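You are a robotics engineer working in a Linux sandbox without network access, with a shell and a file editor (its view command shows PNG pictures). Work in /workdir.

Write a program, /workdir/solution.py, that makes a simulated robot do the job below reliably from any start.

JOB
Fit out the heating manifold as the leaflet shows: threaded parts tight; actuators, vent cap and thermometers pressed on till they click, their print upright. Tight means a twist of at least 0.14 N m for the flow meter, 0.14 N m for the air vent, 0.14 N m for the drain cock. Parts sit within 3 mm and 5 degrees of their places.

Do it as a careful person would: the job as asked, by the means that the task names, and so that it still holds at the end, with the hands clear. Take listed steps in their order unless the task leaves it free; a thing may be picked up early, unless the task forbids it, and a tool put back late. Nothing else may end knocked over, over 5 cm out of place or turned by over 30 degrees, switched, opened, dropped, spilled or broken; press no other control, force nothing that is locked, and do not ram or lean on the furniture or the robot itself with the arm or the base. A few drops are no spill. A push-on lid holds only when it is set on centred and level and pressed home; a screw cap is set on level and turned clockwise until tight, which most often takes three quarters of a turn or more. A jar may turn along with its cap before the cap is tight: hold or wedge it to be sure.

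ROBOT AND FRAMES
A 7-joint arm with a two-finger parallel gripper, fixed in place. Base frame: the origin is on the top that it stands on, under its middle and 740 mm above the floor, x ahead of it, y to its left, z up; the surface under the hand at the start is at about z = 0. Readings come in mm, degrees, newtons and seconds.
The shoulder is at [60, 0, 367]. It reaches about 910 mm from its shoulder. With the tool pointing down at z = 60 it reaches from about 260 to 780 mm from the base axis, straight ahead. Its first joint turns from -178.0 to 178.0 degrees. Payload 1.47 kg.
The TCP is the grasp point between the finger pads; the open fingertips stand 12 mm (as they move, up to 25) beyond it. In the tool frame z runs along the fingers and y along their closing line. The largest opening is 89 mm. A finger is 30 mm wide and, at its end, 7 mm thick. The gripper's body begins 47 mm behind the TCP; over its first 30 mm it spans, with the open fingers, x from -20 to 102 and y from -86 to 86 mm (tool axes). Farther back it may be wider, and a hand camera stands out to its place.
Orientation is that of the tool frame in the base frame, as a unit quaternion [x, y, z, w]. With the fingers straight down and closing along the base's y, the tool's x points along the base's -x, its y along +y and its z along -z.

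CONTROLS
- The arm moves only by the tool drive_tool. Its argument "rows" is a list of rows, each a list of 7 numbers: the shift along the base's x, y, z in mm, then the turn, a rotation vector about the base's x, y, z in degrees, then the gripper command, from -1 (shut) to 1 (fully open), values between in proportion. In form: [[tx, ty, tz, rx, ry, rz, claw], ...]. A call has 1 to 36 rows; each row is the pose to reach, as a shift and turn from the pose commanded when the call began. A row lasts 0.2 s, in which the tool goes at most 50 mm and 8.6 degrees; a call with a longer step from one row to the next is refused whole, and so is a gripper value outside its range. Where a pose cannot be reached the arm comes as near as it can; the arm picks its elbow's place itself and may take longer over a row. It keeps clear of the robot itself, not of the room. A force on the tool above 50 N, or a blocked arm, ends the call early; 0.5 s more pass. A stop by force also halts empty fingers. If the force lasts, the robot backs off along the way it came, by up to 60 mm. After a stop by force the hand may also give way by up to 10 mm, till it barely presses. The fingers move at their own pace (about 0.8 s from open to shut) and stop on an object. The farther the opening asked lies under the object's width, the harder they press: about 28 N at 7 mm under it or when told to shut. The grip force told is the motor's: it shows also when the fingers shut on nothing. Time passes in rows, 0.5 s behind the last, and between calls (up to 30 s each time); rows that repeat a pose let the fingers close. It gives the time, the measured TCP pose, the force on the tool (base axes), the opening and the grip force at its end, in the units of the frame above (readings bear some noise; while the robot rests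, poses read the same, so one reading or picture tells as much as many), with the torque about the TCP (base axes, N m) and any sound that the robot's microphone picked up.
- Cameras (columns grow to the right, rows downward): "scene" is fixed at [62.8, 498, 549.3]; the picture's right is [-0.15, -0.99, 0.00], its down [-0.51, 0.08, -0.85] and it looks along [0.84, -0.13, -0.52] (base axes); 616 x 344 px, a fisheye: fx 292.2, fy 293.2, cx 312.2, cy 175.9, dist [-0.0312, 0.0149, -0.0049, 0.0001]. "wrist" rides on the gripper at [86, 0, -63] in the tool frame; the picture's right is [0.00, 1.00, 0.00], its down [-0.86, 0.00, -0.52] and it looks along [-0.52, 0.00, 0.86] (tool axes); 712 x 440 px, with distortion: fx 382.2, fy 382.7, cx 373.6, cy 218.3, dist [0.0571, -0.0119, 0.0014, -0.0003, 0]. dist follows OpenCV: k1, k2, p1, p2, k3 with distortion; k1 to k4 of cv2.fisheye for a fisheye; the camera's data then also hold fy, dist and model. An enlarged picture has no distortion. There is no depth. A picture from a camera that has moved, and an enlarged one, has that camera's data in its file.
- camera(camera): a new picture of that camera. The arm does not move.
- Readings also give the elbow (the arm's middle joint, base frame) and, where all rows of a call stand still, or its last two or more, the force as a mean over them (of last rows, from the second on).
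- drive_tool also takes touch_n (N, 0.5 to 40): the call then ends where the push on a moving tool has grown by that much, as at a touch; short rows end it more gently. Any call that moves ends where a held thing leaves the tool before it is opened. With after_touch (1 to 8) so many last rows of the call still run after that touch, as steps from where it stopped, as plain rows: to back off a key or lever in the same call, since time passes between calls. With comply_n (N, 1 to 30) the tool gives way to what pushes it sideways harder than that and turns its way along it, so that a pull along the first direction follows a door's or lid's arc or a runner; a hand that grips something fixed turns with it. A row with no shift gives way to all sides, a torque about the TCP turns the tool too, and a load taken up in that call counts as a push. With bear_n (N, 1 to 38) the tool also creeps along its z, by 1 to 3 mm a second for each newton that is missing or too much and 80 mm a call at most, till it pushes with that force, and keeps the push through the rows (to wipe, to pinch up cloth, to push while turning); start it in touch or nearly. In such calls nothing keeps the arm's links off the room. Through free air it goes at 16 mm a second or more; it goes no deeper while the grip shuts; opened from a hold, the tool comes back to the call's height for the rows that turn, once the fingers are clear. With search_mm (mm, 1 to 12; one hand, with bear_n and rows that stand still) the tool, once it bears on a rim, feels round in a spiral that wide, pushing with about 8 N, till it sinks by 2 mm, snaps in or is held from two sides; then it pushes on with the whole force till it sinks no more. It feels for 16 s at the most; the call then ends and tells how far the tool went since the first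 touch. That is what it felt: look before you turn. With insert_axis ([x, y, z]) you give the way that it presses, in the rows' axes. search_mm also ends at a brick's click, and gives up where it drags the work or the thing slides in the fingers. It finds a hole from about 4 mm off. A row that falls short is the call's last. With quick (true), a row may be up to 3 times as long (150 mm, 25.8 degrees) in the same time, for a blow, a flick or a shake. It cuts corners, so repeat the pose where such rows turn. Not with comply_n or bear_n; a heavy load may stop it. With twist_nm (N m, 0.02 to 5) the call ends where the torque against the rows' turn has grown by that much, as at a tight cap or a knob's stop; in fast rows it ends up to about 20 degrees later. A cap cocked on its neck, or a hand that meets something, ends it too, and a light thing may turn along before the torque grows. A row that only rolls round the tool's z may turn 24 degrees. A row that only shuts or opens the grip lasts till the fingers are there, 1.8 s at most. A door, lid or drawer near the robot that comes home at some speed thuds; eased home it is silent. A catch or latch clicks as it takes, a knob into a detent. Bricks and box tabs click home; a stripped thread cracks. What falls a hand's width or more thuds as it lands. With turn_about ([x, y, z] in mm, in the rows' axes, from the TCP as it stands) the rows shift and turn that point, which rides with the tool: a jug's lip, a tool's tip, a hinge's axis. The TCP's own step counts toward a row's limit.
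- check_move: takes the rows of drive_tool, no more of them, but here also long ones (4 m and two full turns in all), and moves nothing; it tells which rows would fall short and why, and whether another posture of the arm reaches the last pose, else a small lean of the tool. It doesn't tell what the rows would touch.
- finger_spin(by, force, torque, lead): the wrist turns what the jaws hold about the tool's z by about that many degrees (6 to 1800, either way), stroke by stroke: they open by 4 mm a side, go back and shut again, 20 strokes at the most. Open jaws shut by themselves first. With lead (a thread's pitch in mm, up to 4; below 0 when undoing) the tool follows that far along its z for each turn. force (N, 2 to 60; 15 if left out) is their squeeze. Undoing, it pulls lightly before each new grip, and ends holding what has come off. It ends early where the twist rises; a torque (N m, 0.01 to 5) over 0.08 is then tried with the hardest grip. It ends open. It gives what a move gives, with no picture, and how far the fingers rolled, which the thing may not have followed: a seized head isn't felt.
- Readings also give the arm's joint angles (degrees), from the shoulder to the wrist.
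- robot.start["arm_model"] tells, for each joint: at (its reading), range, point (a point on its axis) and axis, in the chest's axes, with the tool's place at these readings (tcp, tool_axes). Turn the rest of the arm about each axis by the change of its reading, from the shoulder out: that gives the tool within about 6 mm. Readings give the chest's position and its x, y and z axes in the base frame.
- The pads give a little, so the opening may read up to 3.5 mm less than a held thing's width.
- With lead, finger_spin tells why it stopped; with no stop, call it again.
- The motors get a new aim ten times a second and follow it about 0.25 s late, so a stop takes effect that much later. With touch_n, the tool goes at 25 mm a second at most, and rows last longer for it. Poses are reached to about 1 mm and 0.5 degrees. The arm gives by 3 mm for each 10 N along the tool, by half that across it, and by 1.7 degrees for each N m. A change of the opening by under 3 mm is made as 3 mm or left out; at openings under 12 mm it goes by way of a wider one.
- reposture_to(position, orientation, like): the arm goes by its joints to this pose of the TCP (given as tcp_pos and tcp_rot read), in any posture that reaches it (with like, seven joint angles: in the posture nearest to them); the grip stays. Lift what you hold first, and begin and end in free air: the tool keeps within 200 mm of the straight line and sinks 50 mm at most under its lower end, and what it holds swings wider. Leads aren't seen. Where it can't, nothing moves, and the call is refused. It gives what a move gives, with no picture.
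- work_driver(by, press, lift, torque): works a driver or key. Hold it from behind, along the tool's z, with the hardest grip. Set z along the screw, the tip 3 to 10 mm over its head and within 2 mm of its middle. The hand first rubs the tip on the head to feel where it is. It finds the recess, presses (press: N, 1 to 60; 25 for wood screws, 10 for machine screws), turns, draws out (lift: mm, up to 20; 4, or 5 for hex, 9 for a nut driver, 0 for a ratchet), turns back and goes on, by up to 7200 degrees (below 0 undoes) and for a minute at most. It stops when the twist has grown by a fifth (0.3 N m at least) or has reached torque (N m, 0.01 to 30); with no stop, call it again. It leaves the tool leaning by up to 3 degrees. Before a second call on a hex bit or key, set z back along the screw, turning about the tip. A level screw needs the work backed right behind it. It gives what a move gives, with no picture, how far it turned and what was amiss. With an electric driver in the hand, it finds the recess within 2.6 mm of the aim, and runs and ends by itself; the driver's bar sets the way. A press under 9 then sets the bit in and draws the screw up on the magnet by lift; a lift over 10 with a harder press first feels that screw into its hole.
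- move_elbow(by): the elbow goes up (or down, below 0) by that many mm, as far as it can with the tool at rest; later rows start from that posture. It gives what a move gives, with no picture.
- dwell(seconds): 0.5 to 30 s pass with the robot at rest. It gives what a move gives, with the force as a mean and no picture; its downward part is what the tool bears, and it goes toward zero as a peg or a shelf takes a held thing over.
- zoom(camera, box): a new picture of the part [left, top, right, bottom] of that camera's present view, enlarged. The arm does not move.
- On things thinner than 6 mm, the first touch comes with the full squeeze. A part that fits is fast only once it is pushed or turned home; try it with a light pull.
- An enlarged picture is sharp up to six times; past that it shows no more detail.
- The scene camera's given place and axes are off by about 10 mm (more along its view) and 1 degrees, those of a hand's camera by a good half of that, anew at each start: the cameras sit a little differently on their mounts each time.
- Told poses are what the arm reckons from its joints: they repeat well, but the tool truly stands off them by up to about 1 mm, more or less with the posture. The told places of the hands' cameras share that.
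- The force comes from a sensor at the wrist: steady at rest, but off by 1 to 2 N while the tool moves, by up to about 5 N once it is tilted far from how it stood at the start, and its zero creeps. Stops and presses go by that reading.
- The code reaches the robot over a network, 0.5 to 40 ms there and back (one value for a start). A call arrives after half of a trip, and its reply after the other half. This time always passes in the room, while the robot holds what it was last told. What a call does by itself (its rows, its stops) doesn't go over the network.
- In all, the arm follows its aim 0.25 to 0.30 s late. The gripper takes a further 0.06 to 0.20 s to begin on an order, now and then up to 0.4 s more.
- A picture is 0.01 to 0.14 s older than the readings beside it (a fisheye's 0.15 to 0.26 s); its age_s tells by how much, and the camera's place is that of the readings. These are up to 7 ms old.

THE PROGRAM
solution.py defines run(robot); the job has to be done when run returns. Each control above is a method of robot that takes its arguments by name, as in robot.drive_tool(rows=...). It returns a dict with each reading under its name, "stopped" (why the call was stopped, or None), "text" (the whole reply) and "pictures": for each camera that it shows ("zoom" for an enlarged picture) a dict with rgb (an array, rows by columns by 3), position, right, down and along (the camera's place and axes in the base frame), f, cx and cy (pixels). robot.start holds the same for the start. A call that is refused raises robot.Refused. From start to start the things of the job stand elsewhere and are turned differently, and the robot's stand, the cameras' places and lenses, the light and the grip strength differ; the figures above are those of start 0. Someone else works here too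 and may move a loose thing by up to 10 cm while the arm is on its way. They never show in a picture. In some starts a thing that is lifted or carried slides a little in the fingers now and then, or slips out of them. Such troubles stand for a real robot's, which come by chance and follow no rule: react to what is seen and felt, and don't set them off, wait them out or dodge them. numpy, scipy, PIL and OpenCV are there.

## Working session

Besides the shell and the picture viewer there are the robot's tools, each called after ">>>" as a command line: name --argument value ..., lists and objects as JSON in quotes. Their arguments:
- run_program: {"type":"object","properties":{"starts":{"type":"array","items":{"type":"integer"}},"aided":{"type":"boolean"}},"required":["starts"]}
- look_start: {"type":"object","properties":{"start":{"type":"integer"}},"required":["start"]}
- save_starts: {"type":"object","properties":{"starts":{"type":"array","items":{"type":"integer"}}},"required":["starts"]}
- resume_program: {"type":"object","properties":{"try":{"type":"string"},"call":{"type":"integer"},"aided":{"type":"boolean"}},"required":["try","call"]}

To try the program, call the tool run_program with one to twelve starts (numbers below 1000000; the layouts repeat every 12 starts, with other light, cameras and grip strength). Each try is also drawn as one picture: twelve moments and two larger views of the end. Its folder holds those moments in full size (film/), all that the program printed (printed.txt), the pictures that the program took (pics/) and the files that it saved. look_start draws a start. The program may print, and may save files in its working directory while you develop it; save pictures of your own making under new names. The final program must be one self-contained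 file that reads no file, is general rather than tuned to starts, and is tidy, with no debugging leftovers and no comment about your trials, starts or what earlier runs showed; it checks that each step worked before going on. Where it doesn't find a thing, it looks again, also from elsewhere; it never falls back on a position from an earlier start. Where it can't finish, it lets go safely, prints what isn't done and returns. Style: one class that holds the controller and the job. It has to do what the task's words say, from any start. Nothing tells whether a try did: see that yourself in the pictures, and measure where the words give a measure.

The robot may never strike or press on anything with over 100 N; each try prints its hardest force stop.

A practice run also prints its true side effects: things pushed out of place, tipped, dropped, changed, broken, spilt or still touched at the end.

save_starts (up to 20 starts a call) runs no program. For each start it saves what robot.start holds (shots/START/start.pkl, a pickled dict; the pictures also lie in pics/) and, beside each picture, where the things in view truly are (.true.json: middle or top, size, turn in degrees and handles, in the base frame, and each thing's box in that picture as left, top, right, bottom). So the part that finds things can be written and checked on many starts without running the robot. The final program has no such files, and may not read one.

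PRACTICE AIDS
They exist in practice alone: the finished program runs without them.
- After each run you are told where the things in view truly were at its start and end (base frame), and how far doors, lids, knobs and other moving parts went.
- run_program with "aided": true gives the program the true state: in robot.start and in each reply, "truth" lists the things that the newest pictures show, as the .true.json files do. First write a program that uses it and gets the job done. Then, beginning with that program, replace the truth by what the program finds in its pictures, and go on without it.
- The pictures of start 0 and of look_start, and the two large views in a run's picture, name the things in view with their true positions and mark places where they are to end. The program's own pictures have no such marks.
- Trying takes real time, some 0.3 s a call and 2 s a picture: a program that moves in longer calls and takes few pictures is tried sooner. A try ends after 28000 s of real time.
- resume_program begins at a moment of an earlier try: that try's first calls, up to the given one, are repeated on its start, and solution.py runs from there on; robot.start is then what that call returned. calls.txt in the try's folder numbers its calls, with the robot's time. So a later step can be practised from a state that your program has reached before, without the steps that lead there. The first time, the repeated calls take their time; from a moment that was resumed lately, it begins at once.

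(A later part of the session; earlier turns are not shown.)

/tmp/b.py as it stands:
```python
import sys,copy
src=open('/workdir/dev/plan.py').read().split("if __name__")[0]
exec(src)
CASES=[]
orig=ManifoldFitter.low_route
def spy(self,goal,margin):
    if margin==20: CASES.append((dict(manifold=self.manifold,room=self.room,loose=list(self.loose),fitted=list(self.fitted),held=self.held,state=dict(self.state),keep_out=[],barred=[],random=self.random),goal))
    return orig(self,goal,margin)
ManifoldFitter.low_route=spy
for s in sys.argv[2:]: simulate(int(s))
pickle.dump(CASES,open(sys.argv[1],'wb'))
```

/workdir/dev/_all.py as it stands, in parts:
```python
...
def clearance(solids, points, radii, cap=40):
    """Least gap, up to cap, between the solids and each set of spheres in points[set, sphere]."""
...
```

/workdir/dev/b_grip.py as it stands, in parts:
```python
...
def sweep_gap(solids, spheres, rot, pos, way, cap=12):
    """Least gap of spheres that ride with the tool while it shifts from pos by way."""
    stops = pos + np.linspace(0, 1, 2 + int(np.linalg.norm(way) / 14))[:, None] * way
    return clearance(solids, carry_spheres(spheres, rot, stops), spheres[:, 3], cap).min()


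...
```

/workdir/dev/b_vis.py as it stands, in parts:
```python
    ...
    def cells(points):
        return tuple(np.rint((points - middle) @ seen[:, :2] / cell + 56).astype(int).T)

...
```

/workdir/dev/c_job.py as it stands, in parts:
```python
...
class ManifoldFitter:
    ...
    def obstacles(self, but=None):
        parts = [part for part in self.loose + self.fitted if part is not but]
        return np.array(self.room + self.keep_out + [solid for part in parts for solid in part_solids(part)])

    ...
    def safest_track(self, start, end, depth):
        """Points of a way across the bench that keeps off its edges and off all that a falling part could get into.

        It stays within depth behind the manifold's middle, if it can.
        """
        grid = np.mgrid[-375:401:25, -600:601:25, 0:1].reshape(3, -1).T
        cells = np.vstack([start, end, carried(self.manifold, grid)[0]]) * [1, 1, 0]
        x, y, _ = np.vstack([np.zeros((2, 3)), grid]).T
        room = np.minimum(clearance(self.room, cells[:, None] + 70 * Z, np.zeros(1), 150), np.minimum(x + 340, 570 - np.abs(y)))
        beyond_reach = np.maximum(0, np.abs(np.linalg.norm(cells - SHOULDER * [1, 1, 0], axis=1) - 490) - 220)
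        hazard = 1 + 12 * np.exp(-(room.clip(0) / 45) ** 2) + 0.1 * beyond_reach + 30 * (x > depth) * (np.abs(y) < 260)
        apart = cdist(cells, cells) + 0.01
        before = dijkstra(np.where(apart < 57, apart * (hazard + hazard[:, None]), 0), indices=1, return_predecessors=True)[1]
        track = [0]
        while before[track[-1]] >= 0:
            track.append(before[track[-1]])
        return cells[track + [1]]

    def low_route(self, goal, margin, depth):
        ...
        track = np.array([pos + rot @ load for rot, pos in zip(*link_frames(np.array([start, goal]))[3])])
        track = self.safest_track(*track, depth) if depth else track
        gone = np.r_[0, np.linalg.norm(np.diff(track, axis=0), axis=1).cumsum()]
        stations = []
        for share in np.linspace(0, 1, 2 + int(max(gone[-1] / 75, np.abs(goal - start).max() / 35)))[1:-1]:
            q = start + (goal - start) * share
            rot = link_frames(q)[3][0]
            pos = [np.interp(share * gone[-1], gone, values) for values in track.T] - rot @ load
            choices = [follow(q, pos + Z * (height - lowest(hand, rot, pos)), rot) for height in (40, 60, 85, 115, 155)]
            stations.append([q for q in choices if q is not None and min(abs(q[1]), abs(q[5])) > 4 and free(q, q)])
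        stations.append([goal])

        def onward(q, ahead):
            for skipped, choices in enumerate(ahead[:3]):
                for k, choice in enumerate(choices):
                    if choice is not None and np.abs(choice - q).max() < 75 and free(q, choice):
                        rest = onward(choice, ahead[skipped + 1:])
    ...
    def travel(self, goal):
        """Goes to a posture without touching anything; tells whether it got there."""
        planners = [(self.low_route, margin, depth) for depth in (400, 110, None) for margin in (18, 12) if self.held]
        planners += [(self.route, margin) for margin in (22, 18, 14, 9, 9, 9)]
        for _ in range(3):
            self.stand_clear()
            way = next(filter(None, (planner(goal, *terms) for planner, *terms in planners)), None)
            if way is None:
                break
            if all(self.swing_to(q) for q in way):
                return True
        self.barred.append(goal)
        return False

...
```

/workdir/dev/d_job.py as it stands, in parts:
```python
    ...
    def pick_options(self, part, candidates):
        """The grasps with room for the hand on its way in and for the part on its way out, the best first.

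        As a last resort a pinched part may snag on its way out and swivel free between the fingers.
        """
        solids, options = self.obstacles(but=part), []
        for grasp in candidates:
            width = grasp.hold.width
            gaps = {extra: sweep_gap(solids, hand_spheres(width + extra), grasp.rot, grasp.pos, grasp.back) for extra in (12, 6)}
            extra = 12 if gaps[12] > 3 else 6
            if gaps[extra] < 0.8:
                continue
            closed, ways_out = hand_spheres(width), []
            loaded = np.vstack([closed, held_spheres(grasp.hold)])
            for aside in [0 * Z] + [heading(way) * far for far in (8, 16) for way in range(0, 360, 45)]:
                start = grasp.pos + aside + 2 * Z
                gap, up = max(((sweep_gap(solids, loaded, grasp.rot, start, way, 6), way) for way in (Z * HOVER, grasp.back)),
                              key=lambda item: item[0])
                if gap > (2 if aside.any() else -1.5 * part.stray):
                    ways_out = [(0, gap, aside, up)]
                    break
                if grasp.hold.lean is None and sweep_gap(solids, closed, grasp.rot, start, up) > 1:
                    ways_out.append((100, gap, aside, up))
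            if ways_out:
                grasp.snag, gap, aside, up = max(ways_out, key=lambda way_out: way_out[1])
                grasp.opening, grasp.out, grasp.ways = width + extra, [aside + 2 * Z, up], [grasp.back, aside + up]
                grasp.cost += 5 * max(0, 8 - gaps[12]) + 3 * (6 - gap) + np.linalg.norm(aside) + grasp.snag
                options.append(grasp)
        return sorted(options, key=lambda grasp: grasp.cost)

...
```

```bash
cd /workdir; ./lg 038 | grep -a "^TAKE\|SEEN\|^EXAM\|SHORT\|n: 5 \[75\|^DRAG\|REFUSED" | cut -c1-150 | head -50
```

```text
TAKE valve insert [328.6 146.6 14.5] [ 0. 0. 10.] lean 15 0 cost 5
 SEEN (array([328.2 146.5 14.5]) np.float64(0.65))
43 t=77 drive {n: 5 [75 0 0 0 0 0 -0.3]} p [ 393.1 -391. 64.9] F [0 0.4 -0.4] w 30.4
EXAMINE valve insert [ 292.3 -115.7 20. ] (array([ 292.1 -115.4 14.5]) 0 False np.float64(0.92))
EXAMINE valve insert [ 285. -132.6 12. ] False
TAKE valve insert [ 134.7 -343.7 14.5] [ 0. 0. 10.] lean 15 0 cost 5
 SEEN (array([ 133.1 -345. 14.5]) np.float64(0.72))
76 t=126 drive {n: 5 [75 0 0 0 0 0 -0.3]} p [ 225.3 -429.2 80.3] F [-0.4 0.1 -0.3] w 30.8
TAKE valve insert [ 308.9 -391.9 14.5] [ 0. 0. 10.] lean 15 0 cost 5
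 SEEN (array([ 309.5 -389.1 11. ]) np.float64(0.6))
TAKE valve insert [ 292.1 -115.4 14.5] [-0. -0. 10.] lean 45 1 cost 57
 SEEN (array([ 290.9 -116. 14.5]) np.float64(0.82))
106 t=165 drive {n: 5 [75 0 0 0 0 0 -0.3]} p [ 211.7 -420.1 90.8] F [-1.4 -0.9 -0.3] w 31.6
EXAMINE valve insert [126.5 -37.3 20. ] False
EXAMINE valve insert [ 75.7 -379.1 20. ] False
EXAMINE valve insert [ 569.5 -372. 20. ] False
EXAMINE valve insert [539.1 59.5 20. ] False
EXAMINE valve insert [491.1 153.7 20. ] False
EXAMINE valve insert [ 168. -244.6 20. ] False
EXAMINE valve insert [ 203.8 -331.6 20. ] False
EXAMINE valve insert [358. 14.1 20. ] False
EXAMINE valve insert [586.1 175.7 20. ] False
EXAMINE valve insert [ 44.5 -440.4 20. ] False
TAKE valve insert [ 309.5 -389.1 11. ] [-9.9 -1.2 0. ] lean 65 0 cost 21
 SEEN (array([ 309.8 -388.8 11. ]) np.float64(0.48))
252 t=410 drive {n: 5 [75 0 0 0 0 0 -0.3]} p [ 367. -392.3 103.2] F [-1.9 -0.4 -0.5] w 31.6
TAKE valve insert [ 285.1 -395.5 14.5] [ 0. 0. 10.] lean 15 0 cost 5
 SEEN (array([ 279.8 -394.7 10.4]) np.float64(0.66))
TAKE valve insert [ 279.8 -394.7 10.4] [9.6 0.2 2.8] lean 55 1 cost 9
 SEEN (array([ 279.9 -394.5 10.4]) np.float64(0.61))
278 t=441 drive {n: 5 [75 0 0 0 0 0 -0.3]} p [ 377.1 -382.7 104.3] F [-2.6 -0.7 -0.6] w 30.8
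TAKE valve insert [ 358.5 -370.8 14.5] [ 0. 0. 10.] lean 15 0 cost 5
 SEEN (array([ 357. -366.2 10.4]) np.float64(0.53))
TAKE valve insert [ 357. -366.2 10.4] [6. 7.5 2.8] lean 65 0 cost 58
 SEEN (array([ 357.4 -367. 10.4]) np.float64(0.53))
303 t=476 drive {n: 5 [75 0 0 0 0 0 -0.3]} p [ 435.8 -354.2 105.8] F [-1.5 -1.1 -0.2] w 31.6
TAKE valve insert [ 439.6 -357.4 14.5] [ 0. 0. 10.] lean 45 1 cost 51
 SEEN (array([ 443.8 -353.7 10.4]) np.float64(0.5))
EXAMINE valve insert [ 439.6 -357. 12. ] (array([ 443.5 -353.2 10.4]) 74 False np.float64(0.69))
TAKE valve insert [ 443.5 -353.2 10.4] [-7.2 -6.4 2.8] lean None None cost 34
 SEEN (array([ 445.5 -353. 10.4]) np.float64(0.69))
TAKE valve insert [ 315.7 -386.3 10.4] [-8.8 -3.8 2.8] lean 45 1 cost 18
 SEEN (array([ 316.5 -386.9 10.4]) np.float64(0.59))
353 t=560 drive {n: 5 [75 0 0 0 0 0 -0.3]} p [ 390.6 -370.8 134.7] F [-1.3 -1.2 0] w 30.8 heard: thud
```

```bash
cd /workdir && python3 - <<'P'
c=open('dev/c_job.py').read()
c=c.replace("(40, 60, 85, 115, 155)","(22, 36, 54, 80, 115, 155)").replace("clearance(self.room, cells[:, None] + 70 * Z, np.zeros(1), 150)","clearance(self.obstacles(), cells[:, None] + 70 * Z, np.zeros(1), 150)")
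c=c.replace("for depth in (400, 110, None) for margin in (18, 12)","for depth in (400, 110, None) for margin in (15, 11)")
open('dev/c_job.py','w').write(c)
d=open('dev/d_job.py').read()
d=d.replace('''key=lambda way_out: way_out[1])
''','''key=lambda way_out: way_out[1])
                up = up * next((share for share in (0.35, 0.6) if not grasp.snag and not part.stray
                                and sweep_gap(solids, loaded, grasp.rot, grasp.pos + aside + share * up, 0 * Z, 20) > 16), 1)
''')
open('dev/d_job.py','w').write(d)
P
sed -i 's/(18,12)/(15,11)/' dev/t4.py dev/plan.py; sed -i 's/def spy(self,goal,margin):/def spy(self,goal,margin,depth):/; s/if margin==20:/if margin==15 and depth==400:/; s/orig(self,goal,margin)/orig(self,goal,margin,depth)/' /tmp/b.py; cp /tmp/b.py dev/mkcarry.py
export OMP_NUM_THREADS=1; python3 dev/mkcarry.py dev/carry_a.pkl 0 1 2 3 4 5 > /tmp/p1.txt 2>&1 & python3 dev/mkcarry.py dev/carry_b.pkl 6 7 8 9 10 11 > /tmp/p2.txt 2>&1; wait; cat /tmp/p1.txt /tmp/p2.txt | grep -o "NOROUTE\|!![a-z ]*\|Error.*\|back!" | sort | uniq -c; python3 dev/t4.py
```

```text
      1 !!no valve insert was found 
0 18 meanH maxH len over legs cpu [184.8 288.  938.9 323.7   3.2   1.2] [ 389.2  797.9 2446.7  628.5    5.     2.7]
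1 153 meanH maxH len over legs cpu [ 73.2 134.9 569.7  96.4   7.1   0.2] [ 137.   197.  1295.5  257.7   16.     0.3]
2 11 meanH maxH len over legs cpu [ 79.9 128.  478.5 133.6   5.5   0.3] [125.2 159.3 824.4 341.1  10.    0.7]
3 31 meanH maxH len over legs cpu [ 84.6 151.7 645.3 195.    7.8   0.6] [121.7 193.1 925.8 502.7  12.    0.9]
4 6 meanH maxH len over legs cpu [ 85.  148.3 565.5 214.3   6.5   0.8] [110.6 155.  727.1 318.4  10.    1.1]
6 3 meanH maxH len over legs cpu [118.2 143.3 350.2 213.8   4.    0.6] [127.1 159.7 543.6 242.9   6.    0.7]
[9, 12, 27, 35, 59, 72, 103, 107, 113, 120, 124, 156, 157, 159, 180, 183, 194, 212]
```

```bash
cd /workdir && ls && cat m mk.sh && wc -l dev/*.py | tail -40
```

```text
ck29.pkl
dev
dev_bak_031
dev_bak_037
ev
lg
m
mk.sh
mont.py
pics
rs
runs
shots
solution.py
start0
tr
v
#!/bin/bash
cd /workdir; ./mk.sh dev/a_geo.py dev/b_vis.py dev/b_grip.py dev/c_job.py dev/d_job.py dev/z_dev.py dev/$1.py; python3 -c "import solution"
#!/bin/bash
cat "$@" > /workdir/solution.py
   517 dev/c_job.py
    28 dev/cal1.py
    30 dev/cal2.py
    17 dev/cal3.py
    14 dev/carry.py
   598 dev/d_job.py
    12 dev/data.py
     8 dev/drops.py
    22 dev/e1.py
    31 dev/e10.py
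    20 dev/e11.py
    13 dev/e2.py
    93 dev/e3.py
    81 dev/e3h.py
     7 dev/e4.py
     4 dev/e5.py
    26 dev/e7.py
    47 dev/e8.py
    42 dev/e9.py
    15 dev/holds.py
    20 dev/ins.py
    45 dev/kin.py
    11 dev/mkcarry.py
    16 dev/mos.py
    14 dev/off.py
    81 dev/plan.py
    31 dev/prof.py
     4 dev/sh.py
    17 dev/t.py
     6 dev/t2.py
     9 dev/t3.py
    18 dev/t4.py
    21 dev/t5.py
    34 dev/t6.py
    17 dev/t8.py
    10 dev/t9.py
    13 dev/tile.py
    31 dev/vt.py
   124 dev/z_dev.py
  5521 total
EXP 021/022: insert is a progressive press fit: in grip 9N->foot 70, 16N->66, fingertip ~26N -> home foot 57 (no sound). thermometer: first bump at foot 71 (~18N), 62 at 22N, 'heard: snap' at ~28N -> foot 58 top 87. bear_n overshoots (52N stop) at break-through; pushing down gives radial-outward lateral force (~0.4*F) -> null it. Actuator on unseated insert tips over. After bear the commanded pose stays ~0.4mm/N lower.
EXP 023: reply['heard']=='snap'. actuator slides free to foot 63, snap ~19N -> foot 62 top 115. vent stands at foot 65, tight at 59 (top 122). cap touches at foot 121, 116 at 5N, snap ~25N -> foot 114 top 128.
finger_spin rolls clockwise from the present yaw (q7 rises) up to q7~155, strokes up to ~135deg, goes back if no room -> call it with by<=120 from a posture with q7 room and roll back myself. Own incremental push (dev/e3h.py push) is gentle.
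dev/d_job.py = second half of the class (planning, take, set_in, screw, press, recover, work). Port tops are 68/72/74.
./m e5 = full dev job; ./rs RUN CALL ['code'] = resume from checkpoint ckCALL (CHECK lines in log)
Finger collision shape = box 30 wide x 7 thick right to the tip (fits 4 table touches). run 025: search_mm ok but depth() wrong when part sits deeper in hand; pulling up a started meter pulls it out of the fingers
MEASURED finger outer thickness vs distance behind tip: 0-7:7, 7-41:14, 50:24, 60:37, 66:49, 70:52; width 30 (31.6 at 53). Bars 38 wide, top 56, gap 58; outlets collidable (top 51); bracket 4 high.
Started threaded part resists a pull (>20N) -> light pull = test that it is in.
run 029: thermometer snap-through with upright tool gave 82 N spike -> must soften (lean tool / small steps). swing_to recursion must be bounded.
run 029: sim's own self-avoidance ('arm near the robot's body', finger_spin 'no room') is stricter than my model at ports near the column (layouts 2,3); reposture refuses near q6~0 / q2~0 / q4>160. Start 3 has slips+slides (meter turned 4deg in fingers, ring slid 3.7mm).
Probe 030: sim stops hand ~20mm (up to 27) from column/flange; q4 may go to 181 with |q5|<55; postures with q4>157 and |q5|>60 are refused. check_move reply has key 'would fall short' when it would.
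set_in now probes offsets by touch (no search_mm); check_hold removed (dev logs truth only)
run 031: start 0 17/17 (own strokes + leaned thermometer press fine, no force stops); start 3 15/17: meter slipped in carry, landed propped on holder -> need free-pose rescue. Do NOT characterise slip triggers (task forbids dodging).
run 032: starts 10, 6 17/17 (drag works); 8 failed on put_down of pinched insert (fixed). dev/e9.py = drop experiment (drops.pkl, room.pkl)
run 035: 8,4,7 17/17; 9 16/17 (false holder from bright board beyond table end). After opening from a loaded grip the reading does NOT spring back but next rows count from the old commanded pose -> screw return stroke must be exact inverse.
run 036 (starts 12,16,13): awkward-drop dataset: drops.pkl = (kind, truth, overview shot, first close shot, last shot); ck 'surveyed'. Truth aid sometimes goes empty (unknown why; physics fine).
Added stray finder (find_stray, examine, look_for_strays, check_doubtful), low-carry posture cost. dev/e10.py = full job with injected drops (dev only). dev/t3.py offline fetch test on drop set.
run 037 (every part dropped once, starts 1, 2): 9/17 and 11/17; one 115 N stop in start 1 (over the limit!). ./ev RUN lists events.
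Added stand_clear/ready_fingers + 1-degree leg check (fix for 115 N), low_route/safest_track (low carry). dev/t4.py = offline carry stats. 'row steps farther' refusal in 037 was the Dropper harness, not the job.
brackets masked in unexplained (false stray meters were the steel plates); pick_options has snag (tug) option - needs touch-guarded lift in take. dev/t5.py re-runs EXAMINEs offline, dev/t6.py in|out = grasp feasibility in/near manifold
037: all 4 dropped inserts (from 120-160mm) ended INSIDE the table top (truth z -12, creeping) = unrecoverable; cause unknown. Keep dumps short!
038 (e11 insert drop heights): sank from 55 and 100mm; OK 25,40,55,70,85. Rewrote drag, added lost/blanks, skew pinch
```

```bash
cd /workdir && cat dev/a_geo.py
```

```text
"""Fits out the heating manifold with one arm and its wrist camera.

Lengths are in mm and angles in degrees.  A part's pose is the middle of its foot and the direction
of its axis.  The manifold's frame has x from the blue bar to the red one and y along the bars,
towards the ball valves.
"""
from functools import lru_cache
from itertools import chain, product
from types import SimpleNamespace as Record

import cv2
import numpy as np
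from scipy.optimize import least_squares
from scipy.sparse.csgraph import dijkstra
from scipy.spatial.distance import cdist
from scipy.spatial.transform import Rotation

X, Y, Z = np.eye(3)


# ---------------------------------------------------------------- rotations

def unit(v):
    v = np.asarray(v, float)
    return v / np.maximum(np.linalg.norm(v, axis=-1, keepdims=True), 1e-12)


def turn(vector):
    """Rotation matrix of a rotation vector in degrees."""
    return Rotation.from_rotvec(vector, degrees=True).as_matrix()


def turn_between(a, b):
    """Rotation vector in degrees that takes orientation a to orientation b."""
    return Rotation.from_matrix(b @ a.T).as_rotvec(degrees=True)


def angle(a, b):
    return np.degrees(np.arccos(np.clip(unit(a) @ unit(b), -1, 1)))


def heading(degrees):
    return np.array([np.cos(np.radians(degrees)), np.sin(np.radians(degrees)), 0])


def bearing(v):
    return np.degrees(np.arctan2(v[1], v[0]))


def frame_along(z):
    """Some right-handed frame whose third axis is z."""
    x = unit(np.cross(Y if abs(z[1]) < 0.9 else X, z))
    return np.c_[x, np.cross(z, x), z]


def tool_down(yaw, pitch=0):
    """Fingers down with the camera on the side of bearing yaw; a positive pitch lifts the camera."""
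    return turn(Z * yaw) @ np.diag([1.0, -1, -1]) @ turn(Y * pitch)


def about_y(a):
    c, s, o, z = np.cos(a), np.sin(a), np.ones_like(a), np.zeros_like(a)
    return np.stack([c, z, s, z, o, z, -s, z, c], -1).reshape(*np.shape(a), 3, 3)


def about_z(a):
    c, s, o, z = np.cos(a), np.sin(a), np.ones_like(a), np.zeros_like(a)
    return np.stack([c, -s, z, s, c, z, z, z, o], -1).reshape(*np.shape(a), 3, 3)


# ---------------------------------------------------------------- the arm

SHOULDER = np.array([60.0, 0, 367])
UPPER_ARM = np.array([52.5, 0, 293])
FOREARM = np.array([-77.5, 0, 342.5])
WRIST_TO_TCP = np.array([-76, 0, 246.8])
FLANGE = np.diag([-1.0, -1, 1])
JOINT_LOW = np.array([-170, -108, -170, 32, -171, -85, -170])
JOINT_HIGH = np.array([170, 108, 170, 178, 171, 118, 170])
FULL_OPENING = 88.9

UPPER_SPHERES = np.array([[0, 0, 90, 62], [0, 0, 150, 56], [15, 0, 210, 56], [52, 35, 293, 54], [52, -35, 293, 54]])
FOREARM_SPHERES = np.array([[-55, 0, 45, 60], [-77, 0, 110, 48], [-77, 0, 170, 46], [-77, 0, 225, 48], [-77, 0, 280, 54]])
WRIST_SPHERES = np.array([[0, 28, 0, 44], [0, -28, 0, 44], [-38, 0, 0, 44], [-76, 0, 5, 43], [-76, 0, 45, 42], [-76, 0, 80, 41]])


def link_frames(q):
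    """Orientation and origin of upper arm, forearm, wrist and tool; q may be a stack of postures."""
    q = np.radians(q).T
    upper = about_z(q[0]) @ about_y(q[1]) @ about_z(q[2])
    fore = upper @ about_y(q[3])
    wrist = fore @ about_z(q[4]) @ about_y(q[5])
    elbow_at = SHOULDER + upper @ UPPER_ARM
    wrist_at = elbow_at + fore @ FOREARM
    return [(upper, SHOULDER + 0 * elbow_at), (fore, elbow_at), (wrist, wrist_at),
            (wrist @ about_z(q[6]) @ FLANGE, wrist_at + wrist @ WRIST_TO_TCP)]


def postures(pos, rot, step=2.5):
    """All postures that reach a tool pose, in closed form, for a sweep of the last joint."""
    q7 = np.radians(np.arange(JOINT_LOW[6], JOINT_HIGH[6], step))
    wrist = rot @ FLANGE @ about_z(-q7)
    reach = pos - wrist @ WRIST_TO_TCP - SHOULDER
    a, b = np.linalg.norm(UPPER_ARM), np.linalg.norm(FOREARM)
    found = []
    with np.errstate(invalid='ignore'):
        bend = np.arccos(((reach ** 2).sum(1) - a * a - b * b) / (2 * a * b))
        q4 = bend + np.arctan2(UPPER_ARM[0], UPPER_ARM[2]) - np.arctan2(FOREARM[0], FOREARM[2])
        in_fore = about_y(-q4) @ UPPER_ARM + FOREARM
        in_wrist = np.einsum('nij,ni->nj', wrist, reach)
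        spread = np.arccos(in_fore[:, 2] / np.hypot(in_wrist[:, 0], in_wrist[:, 2]))
        for side in (1, -1):
            q6 = (np.arctan2(-in_wrist[:, 0], in_wrist[:, 2]) + side * spread + np.pi) % (2 * np.pi) - np.pi
            rolled = wrist @ about_y(-q6)
            local = np.einsum('nij,ni->nj', rolled, reach) / in_fore[:, :1]
            q5 = np.arctan2(-local[:, 1], local[:, 0])
            upper = rolled @ about_z(-q5) @ about_y(-q4)
            for s in (1, -1):
                found.append(np.c_[np.arctan2(s * upper[:, 1, 2], s * upper[:, 0, 2]), s * np.arccos(upper[:, 2, 2]),
                                   np.arctan2(s * upper[:, 2, 1], -s * upper[:, 2, 0]), q4, q5, q6, q7])
        q = np.degrees(np.vstack(found))
        return q[((q > JOINT_LOW) & (q < JOINT_HIGH)).all(1)]


def follow(q, pos, rot):
    """The posture that the arm drifts into when it drives from q to a nearby tool pose, or None."""
    q = np.array(q, float)
    for _ in range(40):
        (upper, _), (fore, elbow), (wrist, wrist_at), (tool, tcp) = link_frames(q)
        error = np.r_[(pos - tcp) / 300, np.radians(turn_between(tool, rot))]
        if np.abs(error).max() < 1e-3:
            return q if ((q > JOINT_LOW - 3) & (q < JOINT_HIGH + 3)).all() else None
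        axes = np.array([Z, heading(q[0] + 90), upper[:, 2], upper[:, 1], fore[:, 2], wrist[:, 1], tool[:, 2]])
        points = np.array([SHOULDER, SHOULDER, SHOULDER, elbow, wrist_at, wrist_at, tcp])
        jacobian = np.r_[np.cross(axes, tcp - points).T / 300, axes.T]
        change = np.degrees(jacobian.T @ np.linalg.solve(jacobian @ jacobian.T + 1e-4 * np.eye(6), error))
        q += change * min(1, 8 / np.abs(change).max())
    return None


def awkwardness(q):
    """How far postures are from an elbow-up one with room in every joint."""
    elbow = link_frames(q)[1][1]
    limits = np.maximum(0, 22 - np.minimum(q - JOINT_LOW, JOINT_HIGH - q)).sum(-1)
    return (0.25 * (660 - elbow[..., 2]) + 0.35 * np.abs(q[..., 2]) + 0.2 * np.abs(q[..., 4])
            + 0.1 * np.abs(q[..., 6]) + 1.5 * limits + 1.5 * np.maximum(0, 20 - np.abs(q[..., 5])))


def fingertip(opening):
    """How far the fingertips stand beyond the TCP."""
    return np.sqrt(55 ** 2 - (opening / 2 - 9) ** 2) - 29.9


@lru_cache(maxsize=None)
def hand_spheres(opening):
    """Fingers, linkage, body and camera as spheres (x, y, z, radius) in the tool frame."""
    finger = [(x, 3.5, 3.5, 3.5) for x in (-11.5, -5.75, 0, 5.75, 11.5)]
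    finger += [(x, out, 0.4, 0.5) for x in (-14.6, 14.6) for out in (0.4, 6.6)]
    finger += [(x, out, back, 0.5) for x in (-14.6, 14.6) for out in (0.4, 13.6) for back in (7.4, 18, 29, 40)]
    finger += [(x, 13.6, 7.4, 0.5) for x in (-7, 0, 7)]
    finger += [(x, 7, back, 7) for back in (14, 21, 28, 35, 42) for x in (-8, 0, 8)]
    finger += [(x, out, back, 14) for out, back in ((8, 54), (22, 66), (38, 77), (34, 93)) for x in (-3, 3)]
    spheres = [(x, side * (opening / 2 + out), fingertip(opening) - back, r)
               for x, out, back, r in finger for side in (1, -1)]
    spheres += [(0, y, -66, 20) for y in (-32, -16, 0, 16, 32)] + [(0, y, -92, 30) for y in (-24, 0, 24)]
    spheres += [(0, 14, -125, 40), (0, -14, -125, 40), (-42, 0, -92, 26), (-42, 0, -115, 26)]
    spheres += [(90, 0, -78, 28), (68, 0, -102, 14), (48, 0, -118, 14)]
    return np.array(spheres)


# ---------------------------------------------------------------- solids and clearance

def box(middle, half, rot=np.eye(3)):
    return np.r_[middle, np.ravel(rot), half, 0]


def cylinder(foot, axis, low, high, radius):
    return np.r_[foot + axis * (low + high) / 2, frame_along(axis).ravel(), radius, radius, (high - low) / 2, 1]


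# The column is taken as wide as the berth that the arm's controller gives it.
ROBOT_STAND = [box([4, 42, 86], [142, 177, 19]), cylinder(np.zeros(3), Z, 0, 70, 115),
               cylinder(SHOULDER * [1, 1, 0], Z, 100, 138, 84), cylinder(SHOULDER * [1, 1, 0], Z, 100, 310, 68),
               cylinder(np.array([-100.0, 172, 0]), Z, 100, 760, 42), box([-88, 178, 820], [65, 65, 65])]


def clearance(solids, points, radii, cap=40):
    """Least gap, up to cap, between the solids and each set of spheres in points[set, sphere]."""
    solids = np.asarray(solids)
    flat = points.reshape(-1, 3)
    reach = np.broadcast_to(radii, points.shape[:-1]).ravel()
    gaps = np.full(len(flat), float(cap))
    low, high = flat.min(0) - radii.max() - cap, flat.max(0) + radii.max() + cap
    extent = np.einsum('nij,nj->ni', np.abs(solids[:, 3:12].reshape(-1, 3, 3)), solids[:, 12:15])
    for solid in solids[((solids[:, :3] + extent > low) & (solids[:, :3] - extent < high)).all(1)]:
        local = np.abs((flat - solid[:3]) @ solid[3:12].reshape(3, 3))
        if solid[15]:
            local[:, 0], local[:, 1] = np.hypot(local[:, 0], local[:, 1]), -1e3
        a, b, c = (local - solid[12:15]).T
        outside = np.sqrt(np.maximum(a, 0) ** 2 + np.maximum(b, 0) ** 2 + np.maximum(c, 0) ** 2)
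        np.minimum(gaps, outside + np.minimum(np.maximum(np.maximum(a, b), c), 0) - reach, out=gaps)
    return gaps.reshape(points.shape[:-1]).min(-1)


def carry_spheres(spheres, rot, pos):
    """Middles of spheres that ride with a stack of frames."""
    return spheres[:, :3] @ np.swapaxes(rot, -1, -2) + pos[..., None, :]


def arm_clearance(solids, q, hand):
    """Least gap of the links to the solids, and of wrist and hand to the arm itself, for each posture."""
    frames, hand = link_frames(q), hand[hand[:, 3] > 10]
    upper, fore, wrist, tool = (carry_spheres(s, *f) for s, f in
                                zip((UPPER_SPHERES, FOREARM_SPHERES, WRIST_SPHERES, hand), frames))
    radii = np.r_[UPPER_SPHERES[1:, 3], FOREARM_SPHERES[:, 3], WRIST_SPHERES[:, 3]]
    gap = clearance(solids, np.concatenate([upper[:, 1:], fore, wrist], 1), radii)
    joint = SHOULDER + about_z(np.radians(q[:, 0]))[:, None, :, 1] * np.array([[-25.0], [25]])
    near = np.concatenate([joint, upper[:, :3], fore[:, :3]], 1)
    near_radii = np.r_[50, 50, UPPER_SPHERES[:3, 3] - 8, FOREARM_SPHERES[:3, 3] - 4]
    far, far_radii = np.concatenate([wrist, tool], 1), np.r_[WRIST_SPHERES[:, 3], hand[:, 3]]
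    apart = np.linalg.norm(near[:, :, None] - far[:, None], axis=-1) - near_radii[:, None] - far_radii
    folded = 4 * (159 - q[:, 3]) + 2.5 * np.maximum(0, 70 - np.abs(q[:, 4]))
    return np.minimum(np.minimum(gap, folded), apart.min((1, 2)))
```

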